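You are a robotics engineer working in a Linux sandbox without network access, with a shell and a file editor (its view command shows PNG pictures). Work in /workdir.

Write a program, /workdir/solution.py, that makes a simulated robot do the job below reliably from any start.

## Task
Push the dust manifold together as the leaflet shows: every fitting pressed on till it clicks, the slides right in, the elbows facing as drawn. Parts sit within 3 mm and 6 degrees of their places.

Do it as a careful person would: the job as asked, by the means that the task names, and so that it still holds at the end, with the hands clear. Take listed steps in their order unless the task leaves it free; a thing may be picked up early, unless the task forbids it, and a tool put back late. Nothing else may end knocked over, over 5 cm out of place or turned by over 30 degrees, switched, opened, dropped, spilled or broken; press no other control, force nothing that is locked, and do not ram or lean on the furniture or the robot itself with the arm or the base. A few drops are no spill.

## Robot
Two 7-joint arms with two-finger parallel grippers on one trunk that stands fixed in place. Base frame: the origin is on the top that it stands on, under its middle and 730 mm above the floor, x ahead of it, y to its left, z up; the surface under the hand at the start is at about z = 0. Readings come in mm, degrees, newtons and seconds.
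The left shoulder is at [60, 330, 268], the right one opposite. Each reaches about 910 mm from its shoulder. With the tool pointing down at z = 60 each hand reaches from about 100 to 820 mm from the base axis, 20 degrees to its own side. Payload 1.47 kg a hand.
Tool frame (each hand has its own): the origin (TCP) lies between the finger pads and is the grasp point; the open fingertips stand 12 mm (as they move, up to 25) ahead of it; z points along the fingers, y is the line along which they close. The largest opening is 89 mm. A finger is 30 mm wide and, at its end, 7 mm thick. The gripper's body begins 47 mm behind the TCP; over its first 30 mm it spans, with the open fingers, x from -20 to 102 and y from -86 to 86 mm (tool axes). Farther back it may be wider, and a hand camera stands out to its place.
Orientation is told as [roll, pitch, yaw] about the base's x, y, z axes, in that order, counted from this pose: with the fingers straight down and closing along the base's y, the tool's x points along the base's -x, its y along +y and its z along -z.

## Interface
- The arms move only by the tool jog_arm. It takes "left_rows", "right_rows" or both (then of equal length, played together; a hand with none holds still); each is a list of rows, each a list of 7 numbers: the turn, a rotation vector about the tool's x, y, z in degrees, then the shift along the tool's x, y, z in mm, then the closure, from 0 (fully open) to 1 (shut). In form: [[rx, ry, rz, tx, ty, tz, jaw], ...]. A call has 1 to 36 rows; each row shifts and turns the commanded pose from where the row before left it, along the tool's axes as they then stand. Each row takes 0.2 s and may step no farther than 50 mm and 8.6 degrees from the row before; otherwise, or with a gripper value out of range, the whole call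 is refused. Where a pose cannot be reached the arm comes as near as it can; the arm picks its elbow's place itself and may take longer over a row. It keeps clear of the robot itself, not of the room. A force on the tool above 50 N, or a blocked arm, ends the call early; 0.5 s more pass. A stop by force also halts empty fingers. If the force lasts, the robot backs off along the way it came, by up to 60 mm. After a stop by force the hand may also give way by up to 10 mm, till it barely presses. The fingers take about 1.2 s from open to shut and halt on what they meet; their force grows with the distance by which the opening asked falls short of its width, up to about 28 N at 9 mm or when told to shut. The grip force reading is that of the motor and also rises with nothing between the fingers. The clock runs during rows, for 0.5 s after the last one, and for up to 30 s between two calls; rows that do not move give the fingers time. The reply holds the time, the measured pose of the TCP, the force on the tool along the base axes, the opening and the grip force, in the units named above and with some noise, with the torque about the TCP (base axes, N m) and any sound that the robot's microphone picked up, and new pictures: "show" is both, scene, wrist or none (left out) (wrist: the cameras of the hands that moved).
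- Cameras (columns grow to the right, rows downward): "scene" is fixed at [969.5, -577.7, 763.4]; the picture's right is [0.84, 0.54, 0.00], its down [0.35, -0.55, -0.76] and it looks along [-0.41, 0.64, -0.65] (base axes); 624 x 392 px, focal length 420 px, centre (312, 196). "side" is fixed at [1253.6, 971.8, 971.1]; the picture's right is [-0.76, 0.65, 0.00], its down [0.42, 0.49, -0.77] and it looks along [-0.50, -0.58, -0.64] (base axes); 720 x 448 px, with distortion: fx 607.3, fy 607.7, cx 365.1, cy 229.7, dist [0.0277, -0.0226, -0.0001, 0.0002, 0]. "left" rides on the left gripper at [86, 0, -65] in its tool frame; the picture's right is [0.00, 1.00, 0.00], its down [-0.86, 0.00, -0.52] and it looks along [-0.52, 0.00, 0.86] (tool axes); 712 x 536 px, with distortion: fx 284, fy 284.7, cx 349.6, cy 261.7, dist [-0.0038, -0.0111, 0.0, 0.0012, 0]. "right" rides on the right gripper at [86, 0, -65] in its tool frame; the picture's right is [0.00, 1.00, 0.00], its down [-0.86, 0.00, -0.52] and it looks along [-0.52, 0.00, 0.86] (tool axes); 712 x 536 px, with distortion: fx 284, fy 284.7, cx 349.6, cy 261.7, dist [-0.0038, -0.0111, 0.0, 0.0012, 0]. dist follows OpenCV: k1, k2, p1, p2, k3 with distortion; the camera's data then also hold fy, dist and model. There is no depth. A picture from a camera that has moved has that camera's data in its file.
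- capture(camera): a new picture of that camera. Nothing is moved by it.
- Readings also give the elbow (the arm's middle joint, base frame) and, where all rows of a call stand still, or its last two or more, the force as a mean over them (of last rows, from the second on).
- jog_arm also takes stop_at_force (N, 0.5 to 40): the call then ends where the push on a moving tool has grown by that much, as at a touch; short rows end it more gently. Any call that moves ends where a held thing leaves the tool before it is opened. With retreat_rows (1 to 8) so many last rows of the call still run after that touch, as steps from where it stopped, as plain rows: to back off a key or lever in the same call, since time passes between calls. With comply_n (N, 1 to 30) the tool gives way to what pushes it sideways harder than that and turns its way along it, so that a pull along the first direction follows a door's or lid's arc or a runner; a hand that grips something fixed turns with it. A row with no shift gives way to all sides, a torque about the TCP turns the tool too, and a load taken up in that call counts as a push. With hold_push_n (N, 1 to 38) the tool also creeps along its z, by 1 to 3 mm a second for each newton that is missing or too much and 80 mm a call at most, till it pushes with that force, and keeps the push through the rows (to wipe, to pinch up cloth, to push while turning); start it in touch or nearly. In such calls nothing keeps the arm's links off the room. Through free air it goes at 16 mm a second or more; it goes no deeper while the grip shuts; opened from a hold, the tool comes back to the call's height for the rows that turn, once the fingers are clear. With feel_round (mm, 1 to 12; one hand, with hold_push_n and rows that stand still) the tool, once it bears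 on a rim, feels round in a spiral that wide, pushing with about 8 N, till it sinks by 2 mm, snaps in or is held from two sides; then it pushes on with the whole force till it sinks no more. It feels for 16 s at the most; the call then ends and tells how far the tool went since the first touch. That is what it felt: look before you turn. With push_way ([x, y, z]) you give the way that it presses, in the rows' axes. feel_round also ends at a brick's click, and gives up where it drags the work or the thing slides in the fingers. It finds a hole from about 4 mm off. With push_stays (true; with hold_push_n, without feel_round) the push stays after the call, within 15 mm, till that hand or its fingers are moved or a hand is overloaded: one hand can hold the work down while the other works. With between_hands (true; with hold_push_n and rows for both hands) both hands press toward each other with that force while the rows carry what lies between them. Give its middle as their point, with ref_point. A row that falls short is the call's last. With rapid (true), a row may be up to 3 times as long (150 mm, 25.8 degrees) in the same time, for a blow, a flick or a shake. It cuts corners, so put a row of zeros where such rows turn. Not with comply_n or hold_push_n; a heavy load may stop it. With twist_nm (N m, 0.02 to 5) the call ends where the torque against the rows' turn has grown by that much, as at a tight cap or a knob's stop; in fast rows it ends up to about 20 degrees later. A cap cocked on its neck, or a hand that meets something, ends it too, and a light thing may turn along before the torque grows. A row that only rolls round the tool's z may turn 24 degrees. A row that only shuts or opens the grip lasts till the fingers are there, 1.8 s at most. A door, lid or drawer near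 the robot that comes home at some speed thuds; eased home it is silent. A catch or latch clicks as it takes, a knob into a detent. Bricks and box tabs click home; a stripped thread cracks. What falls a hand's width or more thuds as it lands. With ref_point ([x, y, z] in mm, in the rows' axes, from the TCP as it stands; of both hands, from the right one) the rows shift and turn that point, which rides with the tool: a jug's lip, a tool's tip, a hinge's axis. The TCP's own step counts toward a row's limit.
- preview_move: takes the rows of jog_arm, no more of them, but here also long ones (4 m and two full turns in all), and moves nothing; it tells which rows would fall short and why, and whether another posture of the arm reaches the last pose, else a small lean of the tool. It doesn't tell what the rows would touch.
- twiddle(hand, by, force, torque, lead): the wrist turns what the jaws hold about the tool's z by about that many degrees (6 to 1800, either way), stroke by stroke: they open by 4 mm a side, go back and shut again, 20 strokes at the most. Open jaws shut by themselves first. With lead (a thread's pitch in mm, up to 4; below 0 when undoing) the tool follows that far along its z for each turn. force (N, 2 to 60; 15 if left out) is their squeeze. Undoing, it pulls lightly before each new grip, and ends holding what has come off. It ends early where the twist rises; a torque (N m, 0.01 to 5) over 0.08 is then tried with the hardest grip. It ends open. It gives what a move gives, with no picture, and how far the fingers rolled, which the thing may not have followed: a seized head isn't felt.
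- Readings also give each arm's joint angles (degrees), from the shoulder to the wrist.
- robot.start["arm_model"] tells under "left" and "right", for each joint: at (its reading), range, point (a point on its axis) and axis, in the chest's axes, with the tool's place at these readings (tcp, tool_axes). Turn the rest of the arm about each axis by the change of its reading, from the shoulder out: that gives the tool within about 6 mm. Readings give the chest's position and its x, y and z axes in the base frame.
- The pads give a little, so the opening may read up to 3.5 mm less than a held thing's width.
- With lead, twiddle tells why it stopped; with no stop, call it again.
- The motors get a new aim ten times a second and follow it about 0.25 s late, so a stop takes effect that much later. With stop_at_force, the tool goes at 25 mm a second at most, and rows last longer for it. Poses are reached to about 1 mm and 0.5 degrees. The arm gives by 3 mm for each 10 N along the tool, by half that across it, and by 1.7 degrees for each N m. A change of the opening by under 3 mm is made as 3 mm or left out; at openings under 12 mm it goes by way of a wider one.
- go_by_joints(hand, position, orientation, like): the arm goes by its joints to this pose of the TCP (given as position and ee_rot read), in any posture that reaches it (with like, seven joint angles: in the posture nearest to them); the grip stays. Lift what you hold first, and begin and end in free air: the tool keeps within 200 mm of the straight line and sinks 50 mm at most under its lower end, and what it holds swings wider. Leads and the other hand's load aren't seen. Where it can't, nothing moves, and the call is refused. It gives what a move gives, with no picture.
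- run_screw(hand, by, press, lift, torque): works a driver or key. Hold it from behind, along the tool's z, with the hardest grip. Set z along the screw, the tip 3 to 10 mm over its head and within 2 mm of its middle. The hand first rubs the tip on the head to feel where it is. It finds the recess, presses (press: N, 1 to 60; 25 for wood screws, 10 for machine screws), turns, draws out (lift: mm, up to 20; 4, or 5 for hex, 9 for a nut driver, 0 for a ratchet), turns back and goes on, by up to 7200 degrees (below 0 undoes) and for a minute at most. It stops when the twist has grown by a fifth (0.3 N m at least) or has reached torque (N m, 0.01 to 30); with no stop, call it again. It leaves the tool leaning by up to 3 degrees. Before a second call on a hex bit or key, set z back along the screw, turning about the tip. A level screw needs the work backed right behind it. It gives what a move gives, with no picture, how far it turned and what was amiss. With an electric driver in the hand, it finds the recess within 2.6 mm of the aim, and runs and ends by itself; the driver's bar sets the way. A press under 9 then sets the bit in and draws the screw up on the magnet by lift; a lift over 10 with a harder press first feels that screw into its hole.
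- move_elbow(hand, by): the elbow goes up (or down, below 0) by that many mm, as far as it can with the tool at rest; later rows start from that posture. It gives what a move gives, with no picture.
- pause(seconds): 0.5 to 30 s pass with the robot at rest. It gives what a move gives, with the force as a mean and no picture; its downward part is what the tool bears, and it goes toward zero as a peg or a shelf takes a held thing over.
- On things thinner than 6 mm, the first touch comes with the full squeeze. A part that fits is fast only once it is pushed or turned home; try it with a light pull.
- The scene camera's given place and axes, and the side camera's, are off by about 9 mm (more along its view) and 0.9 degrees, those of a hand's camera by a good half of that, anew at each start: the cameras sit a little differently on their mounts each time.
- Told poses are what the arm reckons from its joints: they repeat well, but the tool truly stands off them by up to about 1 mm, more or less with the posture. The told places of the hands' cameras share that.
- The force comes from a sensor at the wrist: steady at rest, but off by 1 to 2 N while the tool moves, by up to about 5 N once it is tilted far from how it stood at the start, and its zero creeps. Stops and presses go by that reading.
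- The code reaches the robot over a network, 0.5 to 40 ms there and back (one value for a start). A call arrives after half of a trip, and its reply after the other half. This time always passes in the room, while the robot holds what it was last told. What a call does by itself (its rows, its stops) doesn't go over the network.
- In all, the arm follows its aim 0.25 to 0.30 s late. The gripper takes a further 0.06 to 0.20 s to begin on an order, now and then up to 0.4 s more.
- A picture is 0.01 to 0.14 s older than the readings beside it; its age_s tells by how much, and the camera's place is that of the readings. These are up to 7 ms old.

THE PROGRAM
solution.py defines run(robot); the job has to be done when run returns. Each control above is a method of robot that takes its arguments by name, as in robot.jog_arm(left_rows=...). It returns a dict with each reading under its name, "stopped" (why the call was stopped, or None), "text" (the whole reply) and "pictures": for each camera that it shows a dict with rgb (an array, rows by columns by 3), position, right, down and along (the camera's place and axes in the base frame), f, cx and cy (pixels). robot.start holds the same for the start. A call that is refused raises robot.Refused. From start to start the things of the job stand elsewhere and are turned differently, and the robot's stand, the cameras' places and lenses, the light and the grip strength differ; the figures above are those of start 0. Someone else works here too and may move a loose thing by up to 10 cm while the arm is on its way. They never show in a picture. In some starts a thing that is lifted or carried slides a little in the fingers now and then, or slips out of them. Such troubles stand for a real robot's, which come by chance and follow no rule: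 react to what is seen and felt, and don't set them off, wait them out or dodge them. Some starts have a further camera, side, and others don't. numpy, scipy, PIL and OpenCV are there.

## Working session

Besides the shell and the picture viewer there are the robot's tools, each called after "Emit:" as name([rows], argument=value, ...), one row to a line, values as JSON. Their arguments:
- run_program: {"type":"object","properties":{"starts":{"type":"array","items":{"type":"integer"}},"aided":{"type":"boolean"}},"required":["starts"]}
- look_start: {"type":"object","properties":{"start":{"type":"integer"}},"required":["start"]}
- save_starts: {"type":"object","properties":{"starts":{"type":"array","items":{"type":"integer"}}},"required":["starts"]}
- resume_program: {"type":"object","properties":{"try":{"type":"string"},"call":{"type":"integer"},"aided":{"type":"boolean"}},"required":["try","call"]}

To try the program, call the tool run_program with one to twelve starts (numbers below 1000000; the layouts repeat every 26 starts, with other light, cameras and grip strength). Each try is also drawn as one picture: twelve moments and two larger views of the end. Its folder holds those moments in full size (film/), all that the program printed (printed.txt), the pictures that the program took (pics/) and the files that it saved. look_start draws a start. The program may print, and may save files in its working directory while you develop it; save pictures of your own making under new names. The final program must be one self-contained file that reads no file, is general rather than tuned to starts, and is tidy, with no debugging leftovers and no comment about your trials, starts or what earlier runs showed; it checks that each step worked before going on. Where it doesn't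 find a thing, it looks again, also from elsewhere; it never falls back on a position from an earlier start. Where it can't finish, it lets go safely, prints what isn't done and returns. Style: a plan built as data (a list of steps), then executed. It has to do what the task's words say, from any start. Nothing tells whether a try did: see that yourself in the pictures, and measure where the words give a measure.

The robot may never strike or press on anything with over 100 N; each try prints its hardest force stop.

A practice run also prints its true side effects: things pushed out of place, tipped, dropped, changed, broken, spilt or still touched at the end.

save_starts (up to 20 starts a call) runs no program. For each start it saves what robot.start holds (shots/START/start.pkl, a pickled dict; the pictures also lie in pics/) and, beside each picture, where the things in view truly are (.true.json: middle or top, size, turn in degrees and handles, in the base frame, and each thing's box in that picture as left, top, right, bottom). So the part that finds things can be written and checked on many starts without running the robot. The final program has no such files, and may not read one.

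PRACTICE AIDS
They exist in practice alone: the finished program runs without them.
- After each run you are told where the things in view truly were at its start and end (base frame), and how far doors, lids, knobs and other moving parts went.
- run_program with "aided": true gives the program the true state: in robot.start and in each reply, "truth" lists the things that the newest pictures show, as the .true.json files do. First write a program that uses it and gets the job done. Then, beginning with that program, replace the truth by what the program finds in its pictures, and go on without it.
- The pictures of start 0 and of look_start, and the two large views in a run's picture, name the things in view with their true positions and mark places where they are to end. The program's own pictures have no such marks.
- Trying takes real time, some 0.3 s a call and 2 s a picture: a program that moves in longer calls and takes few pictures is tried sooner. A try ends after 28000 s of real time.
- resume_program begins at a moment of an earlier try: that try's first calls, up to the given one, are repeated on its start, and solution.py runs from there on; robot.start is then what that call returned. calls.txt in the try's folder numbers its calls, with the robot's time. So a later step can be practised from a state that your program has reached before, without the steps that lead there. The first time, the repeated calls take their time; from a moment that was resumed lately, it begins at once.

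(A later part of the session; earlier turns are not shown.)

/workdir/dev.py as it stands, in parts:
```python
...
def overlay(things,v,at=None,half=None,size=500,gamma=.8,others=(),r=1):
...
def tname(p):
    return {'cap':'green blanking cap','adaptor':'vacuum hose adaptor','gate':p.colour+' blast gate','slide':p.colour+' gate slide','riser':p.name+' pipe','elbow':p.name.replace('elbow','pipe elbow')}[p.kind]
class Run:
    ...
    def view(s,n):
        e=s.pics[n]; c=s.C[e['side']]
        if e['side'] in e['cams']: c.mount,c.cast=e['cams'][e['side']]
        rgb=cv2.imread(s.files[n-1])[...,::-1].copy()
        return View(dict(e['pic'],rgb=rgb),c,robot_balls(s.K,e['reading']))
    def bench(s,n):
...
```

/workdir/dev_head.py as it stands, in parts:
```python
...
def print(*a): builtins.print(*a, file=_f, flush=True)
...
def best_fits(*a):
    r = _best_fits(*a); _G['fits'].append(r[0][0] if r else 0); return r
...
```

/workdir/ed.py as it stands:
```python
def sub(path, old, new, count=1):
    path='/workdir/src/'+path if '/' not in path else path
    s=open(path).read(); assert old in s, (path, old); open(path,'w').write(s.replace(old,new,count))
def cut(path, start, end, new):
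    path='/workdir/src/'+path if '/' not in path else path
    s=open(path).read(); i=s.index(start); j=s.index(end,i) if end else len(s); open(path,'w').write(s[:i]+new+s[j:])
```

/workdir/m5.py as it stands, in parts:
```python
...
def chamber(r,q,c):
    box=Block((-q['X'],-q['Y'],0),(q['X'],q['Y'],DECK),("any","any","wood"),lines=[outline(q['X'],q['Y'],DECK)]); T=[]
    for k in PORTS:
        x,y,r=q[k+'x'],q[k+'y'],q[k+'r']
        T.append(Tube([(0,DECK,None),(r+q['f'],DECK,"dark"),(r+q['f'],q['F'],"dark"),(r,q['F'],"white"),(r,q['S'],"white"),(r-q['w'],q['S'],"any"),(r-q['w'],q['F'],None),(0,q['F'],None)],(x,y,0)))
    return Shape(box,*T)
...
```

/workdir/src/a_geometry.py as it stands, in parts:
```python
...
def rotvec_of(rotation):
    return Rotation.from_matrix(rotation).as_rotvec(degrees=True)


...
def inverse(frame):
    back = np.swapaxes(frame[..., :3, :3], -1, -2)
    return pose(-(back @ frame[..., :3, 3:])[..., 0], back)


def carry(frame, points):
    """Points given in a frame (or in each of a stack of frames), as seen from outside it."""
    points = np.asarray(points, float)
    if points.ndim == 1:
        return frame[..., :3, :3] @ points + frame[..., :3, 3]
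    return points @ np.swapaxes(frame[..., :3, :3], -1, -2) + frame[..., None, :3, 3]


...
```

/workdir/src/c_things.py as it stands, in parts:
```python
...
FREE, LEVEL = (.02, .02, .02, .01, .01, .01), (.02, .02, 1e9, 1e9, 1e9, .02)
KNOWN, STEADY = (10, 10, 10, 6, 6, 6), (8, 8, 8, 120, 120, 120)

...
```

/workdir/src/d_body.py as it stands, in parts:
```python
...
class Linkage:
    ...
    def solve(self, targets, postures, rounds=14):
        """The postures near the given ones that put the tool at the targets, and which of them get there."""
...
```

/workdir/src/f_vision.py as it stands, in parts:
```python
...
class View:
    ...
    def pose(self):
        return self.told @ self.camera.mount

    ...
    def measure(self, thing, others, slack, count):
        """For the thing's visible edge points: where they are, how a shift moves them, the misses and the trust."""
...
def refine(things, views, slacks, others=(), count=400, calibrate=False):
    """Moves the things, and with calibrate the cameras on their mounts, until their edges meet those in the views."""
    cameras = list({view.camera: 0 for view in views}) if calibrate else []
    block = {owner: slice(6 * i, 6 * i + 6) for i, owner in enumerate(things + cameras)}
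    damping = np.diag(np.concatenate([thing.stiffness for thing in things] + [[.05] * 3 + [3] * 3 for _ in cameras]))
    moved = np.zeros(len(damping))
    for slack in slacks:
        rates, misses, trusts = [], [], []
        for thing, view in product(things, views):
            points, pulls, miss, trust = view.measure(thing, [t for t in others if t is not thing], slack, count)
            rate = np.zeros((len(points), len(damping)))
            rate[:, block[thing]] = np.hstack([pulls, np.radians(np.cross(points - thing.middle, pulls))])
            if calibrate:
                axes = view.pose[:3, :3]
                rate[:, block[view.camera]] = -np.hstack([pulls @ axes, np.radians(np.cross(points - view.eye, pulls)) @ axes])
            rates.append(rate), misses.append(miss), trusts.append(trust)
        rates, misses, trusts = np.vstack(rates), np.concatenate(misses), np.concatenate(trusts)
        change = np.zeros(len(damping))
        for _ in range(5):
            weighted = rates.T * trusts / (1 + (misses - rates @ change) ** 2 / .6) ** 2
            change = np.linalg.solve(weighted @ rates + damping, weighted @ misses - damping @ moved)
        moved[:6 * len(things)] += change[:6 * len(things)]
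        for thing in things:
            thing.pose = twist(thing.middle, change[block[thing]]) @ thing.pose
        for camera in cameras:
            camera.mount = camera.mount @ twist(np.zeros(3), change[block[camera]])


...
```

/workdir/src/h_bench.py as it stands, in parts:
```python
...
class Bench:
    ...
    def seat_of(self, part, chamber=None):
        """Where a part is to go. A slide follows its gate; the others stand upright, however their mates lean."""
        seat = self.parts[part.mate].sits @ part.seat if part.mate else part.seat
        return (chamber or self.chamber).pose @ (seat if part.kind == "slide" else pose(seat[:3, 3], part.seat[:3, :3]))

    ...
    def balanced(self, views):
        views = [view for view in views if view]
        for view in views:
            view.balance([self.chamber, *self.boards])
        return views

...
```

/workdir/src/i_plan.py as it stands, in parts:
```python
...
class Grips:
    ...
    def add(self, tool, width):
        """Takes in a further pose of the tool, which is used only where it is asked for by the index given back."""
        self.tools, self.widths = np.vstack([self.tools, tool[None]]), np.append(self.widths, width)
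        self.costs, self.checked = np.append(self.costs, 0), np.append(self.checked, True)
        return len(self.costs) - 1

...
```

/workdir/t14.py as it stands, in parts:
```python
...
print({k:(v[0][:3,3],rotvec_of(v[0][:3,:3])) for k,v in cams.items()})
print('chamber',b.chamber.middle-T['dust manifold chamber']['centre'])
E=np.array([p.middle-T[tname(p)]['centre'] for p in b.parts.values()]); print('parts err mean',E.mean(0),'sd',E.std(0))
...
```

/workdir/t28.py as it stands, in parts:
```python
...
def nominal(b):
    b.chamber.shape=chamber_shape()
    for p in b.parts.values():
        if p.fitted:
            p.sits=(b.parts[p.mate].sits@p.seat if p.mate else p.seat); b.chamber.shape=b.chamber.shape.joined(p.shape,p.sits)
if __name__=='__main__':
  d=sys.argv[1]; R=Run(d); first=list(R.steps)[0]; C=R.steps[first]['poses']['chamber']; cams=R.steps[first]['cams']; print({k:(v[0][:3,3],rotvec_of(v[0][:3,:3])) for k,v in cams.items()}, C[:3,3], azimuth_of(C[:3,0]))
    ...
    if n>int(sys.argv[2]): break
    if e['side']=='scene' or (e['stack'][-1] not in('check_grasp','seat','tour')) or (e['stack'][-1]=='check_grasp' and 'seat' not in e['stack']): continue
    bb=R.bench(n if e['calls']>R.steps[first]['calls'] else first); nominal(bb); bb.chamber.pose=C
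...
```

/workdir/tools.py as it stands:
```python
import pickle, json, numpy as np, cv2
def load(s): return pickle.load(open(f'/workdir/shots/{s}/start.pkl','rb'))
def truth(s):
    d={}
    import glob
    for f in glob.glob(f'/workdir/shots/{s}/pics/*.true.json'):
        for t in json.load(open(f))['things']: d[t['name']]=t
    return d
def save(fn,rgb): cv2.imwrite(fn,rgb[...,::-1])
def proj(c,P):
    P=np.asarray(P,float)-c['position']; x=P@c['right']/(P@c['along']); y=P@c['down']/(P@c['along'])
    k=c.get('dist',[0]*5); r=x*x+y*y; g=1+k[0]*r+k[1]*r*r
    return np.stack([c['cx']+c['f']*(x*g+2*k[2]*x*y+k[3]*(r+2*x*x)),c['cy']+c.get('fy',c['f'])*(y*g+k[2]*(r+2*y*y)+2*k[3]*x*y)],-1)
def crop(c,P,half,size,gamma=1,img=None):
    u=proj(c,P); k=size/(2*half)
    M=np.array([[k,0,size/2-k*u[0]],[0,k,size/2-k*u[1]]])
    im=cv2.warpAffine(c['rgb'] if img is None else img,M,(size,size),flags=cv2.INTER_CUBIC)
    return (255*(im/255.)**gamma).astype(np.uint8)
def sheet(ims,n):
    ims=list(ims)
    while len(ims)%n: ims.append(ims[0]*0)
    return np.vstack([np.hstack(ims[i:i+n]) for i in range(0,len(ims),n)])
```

```bash
cd /workdir && cp -r src /tmp/src_ctx6 && export OMP_NUM_THREADS=1 OPENBLAS_NUM_THREADS=1; cat > h1.py <<'P'
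# replay: per-view alignment of the manifold in line_up / inspect pictures
from dev import *
from t28 import nominal
import sys
def cases(R):
    for n,e in R.pics.items():
        st=e['stack']
        if n+1 in R.pics and R.pics[n+1]['stack']==st and R.pics[n+1]['side']!=e['side'] and R.pics[n+1]['calls']==e['calls']+1:
            if st[-1]=='check_grasp' and 'seat' in st: yield n,'line'
            elif st[-1]=='seat': yield n,'insp'
def true_offset(R,n,part,b):
    T={t['name']:t for k in range(1,n+2) for t in (R.pics[k]['truth'] or [])}
    c=T['dust manifold chamber']; t=T[tname(part)]
    return np.array(t['centre']),t['tilt'],t['yaw'],np.array(c['centre']),c['yaw']
if __name__=='__main__':
  for d in sys.argv[1:]:
    R=Run(d); first=list(R.steps)[0]; C=R.steps[first]['poses']['chamber']; seen=set()
    for n,kind in cases(R):
        b=R.bench(n); nominal(b); p=b.part
        if (p.name,kind) in seen: continue
        seen.add((p.name,kind))
        tc,tt,ty,cc,cy=true_offset(R,n,p,b)
        if cc[2]<0: break
        V=b.balanced([R.view(n),R.view(n+1)]); O=[b.leaflet,p]; s=''
        for v in V:
            t=time.time()
            su,f=best_fits(replace(b.chamber,stiffness=STEADY),[b.chamber.pose],[v],O,(5,4,3,2,1.4,1,.7))[0]
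            g=replace(f); refine([g],[v],(.7,.5),O,count=900)
            at=b.seat_of(p)[:3,3]; D=g.pose@inverse(b.chamber.pose)
            s+=' | %s %.2f %s %s'%(v.camera.name[0],su,(carry(D,at)-at).round(1),rotvec_of(D[:3,:3]).round(1))
        print(d[-3:],n,kind,p.name.ljust(12),s,flush=True)
P
python - <<'P'
from ed import *
sub('f_vision.py',"""            change = np.linalg.solve(weighted @ rates + damping, weighted @ misses - damping @ moved)""","""            change = np.linalg.solve(weighted @ rates + resistance, weighted @ misses - resistance @ moved)""")
sub('f_vision.py',"""        change = np.zeros(len(damping))
        for _ in range(5):""","""        change, resistance = np.zeros(len(damping)), damping * min(.7 / slack, 1) ** 2
        for _ in range(5):""")
sub('c_things.py',"(8, 8, 8, 120, 120, 120)","(3, 3, 3, 120, 120, 30)")
P
python h1.py 019_start105 > /tmp/a1 & python h1.py 019_start112 019_start113 > /tmp/a2; wait; cat /tmp/a1 /tmp/a2
```

```text
105 32 line cap           | r 0.52 [-0.8  1.3  1. ] [-0.  -0.   0.2] | l 0.41 [0.8 1.1 0.1] [-0.1 -0.   0. ]
105 34 insp cap           | r 0.59 [-0.4 -0.5  1. ] [-0.1 -0.   0.3] | l 0.39 [ 0.8 -0.   0.5] [-0.1 -0.   0.2]
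105 40 line blue gate     | l 0.46 [ 1.5 -0.4  0.4] [-0.1 -0.   0.1] | r 0.49 [-0.6  0.4  1.1] [-0.   0.   0.3]
105 42 insp blue gate     | l 0.52 [ 2.  -0.2  0.3] [-0.1 -0.  -0.1] | r 0.49 [-0.6  0.7  1.1] [-0.   0.   0.2]
105 49 line yellow gate   | l 0.43 [ 0.2 -0.3 -0. ] [-0.  0.  0.] | r 0.36 [-2.   0.7  0.6] [0.  0.  0.1]
105 51 insp yellow gate   | l 0.45 [ 1.  -0.7  0.5] [-0.  -0.   0.5] | r 0.31 [-0.4  0.3  0.4] [0.  0.  0.1]
105 61 line red gate      | l 0.40 [-0.2  0.2 -0.5] [-0. -0. -0.] | r 0.29 [-0.2  0.1  0.4] [-0.  0.  0.]
105 65 insp red gate      | l 0.51 [ 0.2 -0.1  0.1] [-0. -0. -0.] | r 0.34 [-0.1 -0.2  0.3] [-0.  0.  0.]
105 71 line blue slide    | l 0.44 [0.3 0.  0.3] [-0.  0. -0.] | r 0.21 [-0.3  0.2  0.6] [ 0. -0.  0.]
105 83 insp blue slide    | l 0.51 [ 0.3 -0.6 -0.3] [-0.1  0.  -0.1] | r 0.26 [-0.2  0.3  0.3] [0. 0. 0.]
105 94 line yellow slide  | l 0.41 [ 0.2 -1.1 -0.2] [-0.   0.  -0.1] | r 0.32 [-1.7  0.6  0.5] [0.  0.  0.1]
105 100 insp yellow slide  | l 0.32 [ 1.4 -1.4 -0.3] [-0.   0.  -0.3] | r 0.34 [-0.4  0.2  0.9] [ 0.   0.  -0.2]
105 106 line red slide     | l 0.30 [-0.2 -0.1  0.1] [-0.1  0.  -0.1] | r 0.28 [0.1 0.5 0.5] [-0.  0. -0.]
105 135 insp red slide     | r 0.26 [-0.6  0.8  0.1] [-0.  0.  0.] | l 0.35 [ 0.1  0.  -0.4] [ 0. -0.  0.]
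105 141 line small riser   | l 0.40 [ 0.8 -0.9  0.2] [-0.  -0.1 -0.2] | r 0.32 [-1.5  0.5  0.2] [0.  0.  0.1]
105 145 insp small riser   | l 0.41 [0.1 0.4 0.1] [-0.  -0.  -0.1] | r 0.27 [-0.   0.4  0.4] [ 0.  0. -0.]
105 151 line medium riser  | l 0.43 [ 0.  -0.7 -0.3] [ 0.   0.  -0.1] | r 0.22 [-0.3  0.   0.2] [ 0.  0. -0.]
105 155 insp medium riser  | l 0.34 [ 0.3  0.  -0.1] [-0.  0.  0.] | r 0.26 [-0.2  0.5  0.7] [-0.   0.   0.1]
105 161 line large riser   | l 0.44 [ 0.3  0.3 -0.1] [-0.   0.   0.1] | r 0.35 [-0.3 -0.   0.4] [-0.  -0.   0.1]
105 163 insp large riser   | l 0.46 [ 0.2 -0.4 -0.5] [-0.   0.   0.1] | r 0.36 [-0.4 -0.3  0. ] [-0.  0.  0.]
105 172 line small elbow   | r 0.13 [-0.1 -0.1  0.1] [0. 0. 0.] | l 0.24 [ 1.1  0.4 -0.4] [-0.  -0.  -0.1]
105 174 insp small elbow   | r 0.16 [-0.1  0.3  0.3] [0.  0.  0.1] | l 0.27 [-0.  -0.1  0.1] [-0.  -0.  -0.1]
105 180 line medium elbow  | l 0.46 [-1.2 -0.1  0.1] [ 0.  -0.  -0.3] | r 0.19 [-0.3  0.7  0.2] [-0.  0.  0.]
105 182 insp medium elbow  | l 0.48 [-0.1 -0.1 -0. ] [-0.   0.   0.1] | r 0.23 [-0.7  1.  -0.1] [ 0.  0. -0.]
105 191 line large elbow   | r 0.36 [-0.9  0.9  0.2] [-0.  0.  0.] | l 0.37 [ 0.2  0.6 -0.4] [ 0. -0.  0.]
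105 195 insp large elbow   | r 0.32 [-0.9  0.2  0.5] [-0.   0.   0.1] | l 0.36 [ 0.5  0.1 -0.2] [-0. -0.  0.]
112 26 line adaptor       | l 0.55 [0.1 0.7 0.9] [0.  0.  0.2] | r 0.53 [ 0.3 -0.4  2.5] [0.  0.1 0.1]
112 28 insp adaptor       | l 0.50 [ 0.3 -0.2  1.4] [-0.   0.   0.6] | r 0.44 [ 0.6 -1.1  2.4] [0.1 0.1 0.5]
112 34 line cap           | l 0.59 [1.4 0.5 1.5] [0.1 0.  0.1] | r 0.52 [ 1.1 -0.1  1. ] [0.  0.1 0. ]
112 36 insp cap           | l 0.55 [-0.4 -0.9  1.3] [0.  0.1 0.1] | r 0.47 [-0.2 -0.7  0.7] [ 0.  0. -0.]
112 45 line blue gate     | l 0.41 [-0.3 -0.9  1.5] [0.  0.  0.2] | r 0.36 [-0.2 -1.3  1. ] [ 0.  0. -0.]
112 47 insp blue gate     | l 0.52 [0.1 0.5 1.4] [-0.  -0.   0.1] | r 0.46 [ 0.5 -0.5  1.9] [ 0.1  0.1 -0.1]
112 53 line yellow gate   | r 0.21 [ 0.6 -1.5  0.7] [-0.  0.  0.] | l 0.43 [0.2 0.7 0.6] [-0. -0.  0.]
112 55 insp yellow gate   | r 0.37 [-0.3 -2.1  0.7] [0.  0.1 0.2] | l 0.45 [-0.3  0.   0.5] [-0.  -0.   0.1]
112 65 line red gate      | r 0.32 [ 0.1 -0.4  0.5] [-0.   0.   0.1] | l 0.38 [ 0.2 -0.7  1.3] [-0.  -0.   0.2]
112 67 insp red gate      | r 0.41 [-0.2 -0.8  0.6] [ 0.   0.  -0.1] | l 0.39 [-0.  -0.2  0.8] [-0.  0.  0.]
112 78 line blue slide    | r 0.39 [-0.1 -0.7  0.4] [-0. -0.  0.] | l 0.31 [-0.2 -0.1  0.9] [-0.  0.  0.]
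112 80 insp blue slide    | r 0.52 [-0.3 -0.1 -0.2] [ 0.   0.  -0.1] | l 0.34 [-0.1 -0.1  0.7] [-0.  0. -0.]
112 86 line yellow slide  | r 0.41 [-0.7  0.   0.6] [ 0.  -0.  -0.1] | l 0.31 [-0.2  0.2  0.9] [-0.  0. -0.]
112 88 insp yellow slide  | r 0.49 [ 0.1 -0.3  0. ] [0. 0. 0.] | l 0.32 [-0.1 -0.1  0.9] [-0.   0.  -0.1]
113 41 line adaptor       | l 0.61 [ 0.1 -0.3  1. ] [-0.  0.  0.] | r 0.60 [0.2 1.8 0.9] [-0.   0.1  0.1]
113 43 insp adaptor       | l 0.60 [ 0.9 -0.9  1. ] [-0.  -0.  -0.6] | r 0.57 [0.9 0.9 0.9] [-0.   0.1 -0.5]
113 49 line cap           | l 0.50 [0.5 0.2 0.1] [-0.  -0.  -0.1] | r 0.47 [-0.6  1.3  0.9] [-0.1  0.  -0.1]
113 51 insp cap           | l 0.54 [ 0.  -0.1  0.3] [ 0. -0.  0.] | r 0.51 [-1.   0.8  0.9] [-0.1  0.   0. ]
113 61 line blue gate     | l 0.52 [ 0.6  0.2 -0.1] [-0.1 -0.  -0.1] | r 0.56 [0.  1.6 0.7] [0. 0. 0.]
113 65 insp blue gate     | l 0.53 [0.4 0.1 0.6] [-0.1  0.   0.1] | r 0.55 [-0.4  1.4  0.5] [0.  0.  0.3]
113 72 line yellow gate   | l 0.19 [ 0.4 -0.4  0.2] [-0.   0.   0.1] | r 0.52 [0.2 0.7 0.7] [-0.   0.   0.2]
113 74 insp yellow gate   | l 0.42 [-0.  -0.1  0.1] [-0.1  0.   0.1] | r 0.49 [-0.2  0.7  0.6] [-0.   0.   0.3]
113 82 line red gate      | l 0.33 [-0.4 -0.9  0.1] [-0.  0. -0.] | r 0.35 [0.1 1.  0.6] [ 0.  -0.   0.1]
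113 84 insp red gate      | l 0.31 [-0.7 -1.3 -0.6] [ 0.   0.  -0.1] | r 0.36 [-0.1 -0.   0.5] [ 0. -0. -0.]
113 95 line blue slide    | r 0.49 [-0.1  1.2  0.3] [-0.  0. -0.] | l 0.44 [-0.   0.   0.4] [-0.  -0.  -0.1]
113 159 line yellow slide  | r 0.55 [0.2 1.1 0.2] [-0.   0.  -0.1] | l 0.47 [ 0.4 -0.2  0.3] [ 0.   0.  -0.1]
113 161 insp yellow slide  | r 0.47 [-0.4  0.6  0.4] [ 0.   0.1 -0.1] | l 0.50 [-0.  -0.6  0.3] [0.  0.  0.1]
113 167 line red slide     | l 0.33 [ 0.  -0.4 -0.2] [ 0.   0.  -0.1] | r 0.38 [0.2 0.4 1.1] [-0.1  0.   0.1]
113 169 insp red slide     | l 0.30 [ 0.4 -0.2  0.2] [-0.   0.1 -0.1] | r 0.36 [0.2 0.5 1.2] [-0.1  0.   0. ]
113 178 line small riser   | l 0.40 [ 0.2 -0.2  0.3] [-0.  0.  0.] | r 0.42 [-0.3  1.6  1. ] [ 0.  -0.   0.1]
113 180 insp small riser   | l 0.34 [ 1.  -1.   0.4] [-0.  -0.  -0.2] | r 0.38 [0.5 0.7 1. ] [ 0.  -0.  -0.2]
113 186 line medium riser  | r 0.31 [-0.2 -0.2  1.5] [-0. -0.  0.] | l 0.40 [-0.2 -0.2  0.3] [ 0.1 -0.1 -0.3]
113 188 insp medium riser  | r 0.39 [-0.5  0.8  1.6] [-0.1 -0.   0.1] | l 0.40 [0.1 0.2 0.2] [ 0.  -0.   0.2]
113 199 line large riser   | l 0.33 [0.7 0.5 0.2] [-0.  -0.   0.2] | r 0.26 [-0.1  0.7  1.2] [-0.   0.  -0.1]
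113 201 insp large riser   | l 0.28 [ 0.4 -0.5  0.3] [-0.   0.   0.2] | r 0.27 [-0.1  0.6  1. ] [-0. -0.  0.]
113 223 line medium elbow  | r 0.22 [-1.2  1.3  0.5] [-0. -0.  0.] | l 0.29 [0.5 0.  0.4] [ 0.  -0.   0.1]
113 232 insp medium elbow  | l 0.41 [-0.  -0.5  0. ] [-0.  -0.  -0.3] | r 0.31 [-0.1  0.8  1.3] [ 0.  -0.   0.1]
```

```bash
cd /workdir && export OMP_NUM_THREADS=1 OPENBLAS_NUM_THREADS=1; cat > h2.py <<'P'
from dev import *
from t28 import nominal
import sys
from PIL import Image
out=[]; Rs={}
for a in sys.argv[1:]:
    d,n=a.split(':'); R=Rs.setdefault(d,Run(d)); n=int(n); b=R.bench(n); nominal(b); p=b.part; v=b.balanced([R.view(n)])[0]; O=[b.leaflet,p]
    su,f=best_fits(replace(b.chamber,stiffness=STEADY),[b.chamber.pose],[v],O,(5,4,3,2,1.4,1,.7))[0]
    e=v.measure(f,O,.7,300)[3]; print(a,p.name,su,len(e),e.mean(),v.cast)
    out.append(overlay([f,p],v,None,None,712,others=[f,p],r=0))
Image.fromarray(np.vstack([np.hstack(out[i:i+2]) for i in range(0,len(out),2)])).save('v/a.png')
P
python h2.py 019_start105:172 019_start105:72 019_start112:53 019_start113:72
```

```text
019_start105:172 small elbow 0.13261573926967285 23 0.12805140330114959 [-0.02  0.02 -0.11]
019_start105:72 blue slide 0.2085221788090613 33 0.23969686303451468 [ 0.    0.04 -0.25]
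019_start112:53 yellow gate 0.20812051624888023 66 0.6719132695890924 [ 0.17  0.53 -0.46]
019_start113:72 yellow gate 0.1885892842171875 67 0.6448275649966033 [ 0.15  0.51 -1.01]
```

View /workdir/v/a.png

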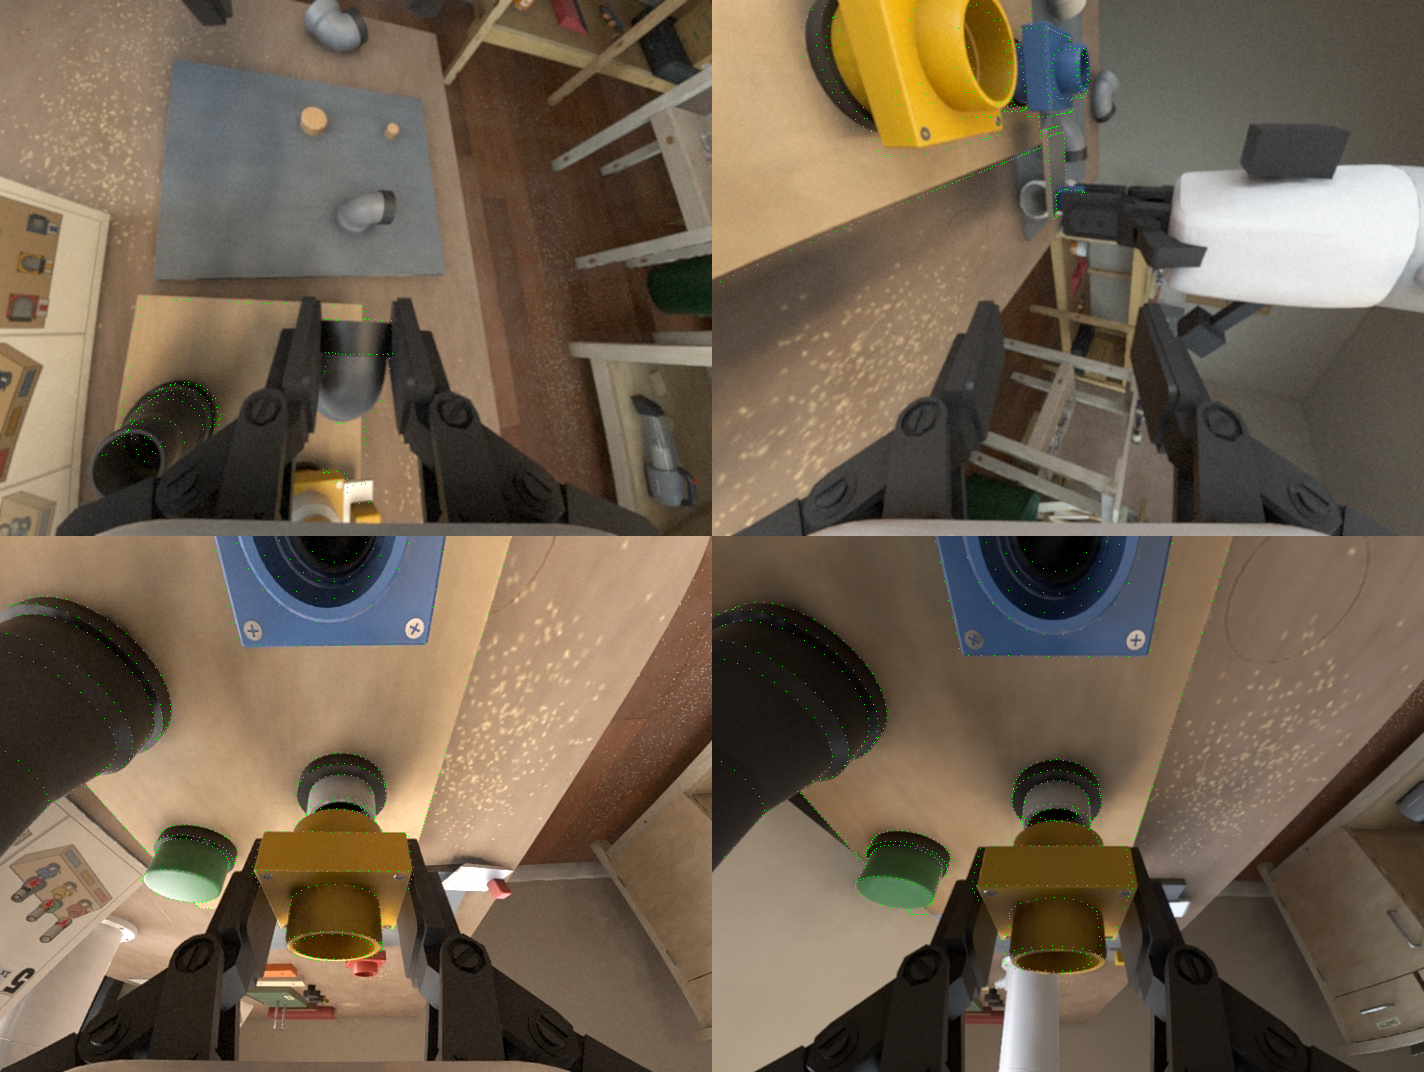

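```bash
cd /workdir && export OMP_NUM_THREADS=1 OPENBLAS_NUM_THREADS=1; python - <<'P'
from dev import *
for d in ['019_start105','019_start107','019_start112','019_start113','016_start104','016_start119','016_start128']:
    R=Run(d)
    for s in('left','right'):
        c=np.array([R.pics[n+1]['cams'][s][1] for n,e in R.pics.items() if e['side']==s and n+1 in R.pics and n>22])
        print(d,s,len(c),*np.percentile(c,[3,25,50,75,97],axis=0).T)
P
```

```text
019_start105 left 107 [-0.03 -0.01  0.    0.    0.01] [-0.01  0.01  0.02  0.03  0.04] [-0.17 -0.06  0.11  0.23  0.33]
019_start105 right 72 [-0.02 -0.01 -0.    0.    0.02] [0.01 0.03 0.04 0.04 0.07] [-0.16 -0.11 -0.02  0.11  0.22]
019_start107 left 111 [0.   0.02 0.02 0.03 0.04] [-0.02 -0.01  0.    0.01  0.02] [-0.17  0.01  0.07  0.15  0.37]
019_start107 right 133 [0.01 0.02 0.02 0.03 0.03] [-0.    0.    0.01  0.01  0.02] [-0.09  0.11  0.27  0.33  0.45]
019_start112 left 84 [-0.03 -0.01 -0.01 -0.01  0.  ] [0.01 0.03 0.04 0.04 0.05] [-0.1  -0.04  0.09  0.25  0.34]
019_start112 right 129 [0.01 0.02 0.02 0.02 0.03] [0.01 0.02 0.03 0.03 0.05] [-0.09  0.22  0.38  0.45  0.55]
019_start113 left 112 [-0.05 -0.04 -0.03 -0.02  0.01] [-0.06 -0.05 -0.04 -0.04  0.02] [-0.44 -0.2  -0.14 -0.04  0.07]
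019_start113 right 104 [-0.05 -0.03 -0.02 -0.02 -0.  ] [-0.05 -0.03 -0.02 -0.02  0.  ] [-0.33 -0.22 -0.04  0.07  0.19]
016_start104 left 65 [-0.03 -0.01  0.    0.01  0.01] [-0.    0.01  0.02  0.03  0.04] [-0.21 -0.11 -0.02  0.13  0.25]
016_start104 right 64 [0.01 0.02 0.02 0.03 0.03] [0.02 0.02 0.03 0.04 0.06] [-0.25 -0.04  0.05  0.1   0.18]
016_start119 left 91 [0.02 0.02 0.03 0.03 0.04] [0.03 0.03 0.04 0.04 0.06] [-0.17 -0.06  0.01  0.18  0.31]
016_start119 right 83 [-0.02 -0.01 -0.01 -0.01  0.  ] [0.   0.01 0.01 0.02 0.03] [-0.24 -0.05  0.06  0.14  0.24]
016_start128 left 51 [0.01 0.01 0.01 0.02 0.03] [-0.01 -0.01 -0.    0.    0.01] [-0.08 -0.03  0.01  0.13  0.39]
016_start128 right 81 [-0.02 -0.01 -0.01  0.    0.01] [-0.06 -0.05 -0.05 -0.05 -0.03] [-0.26 -0.09  0.01  0.15  0.33]
```

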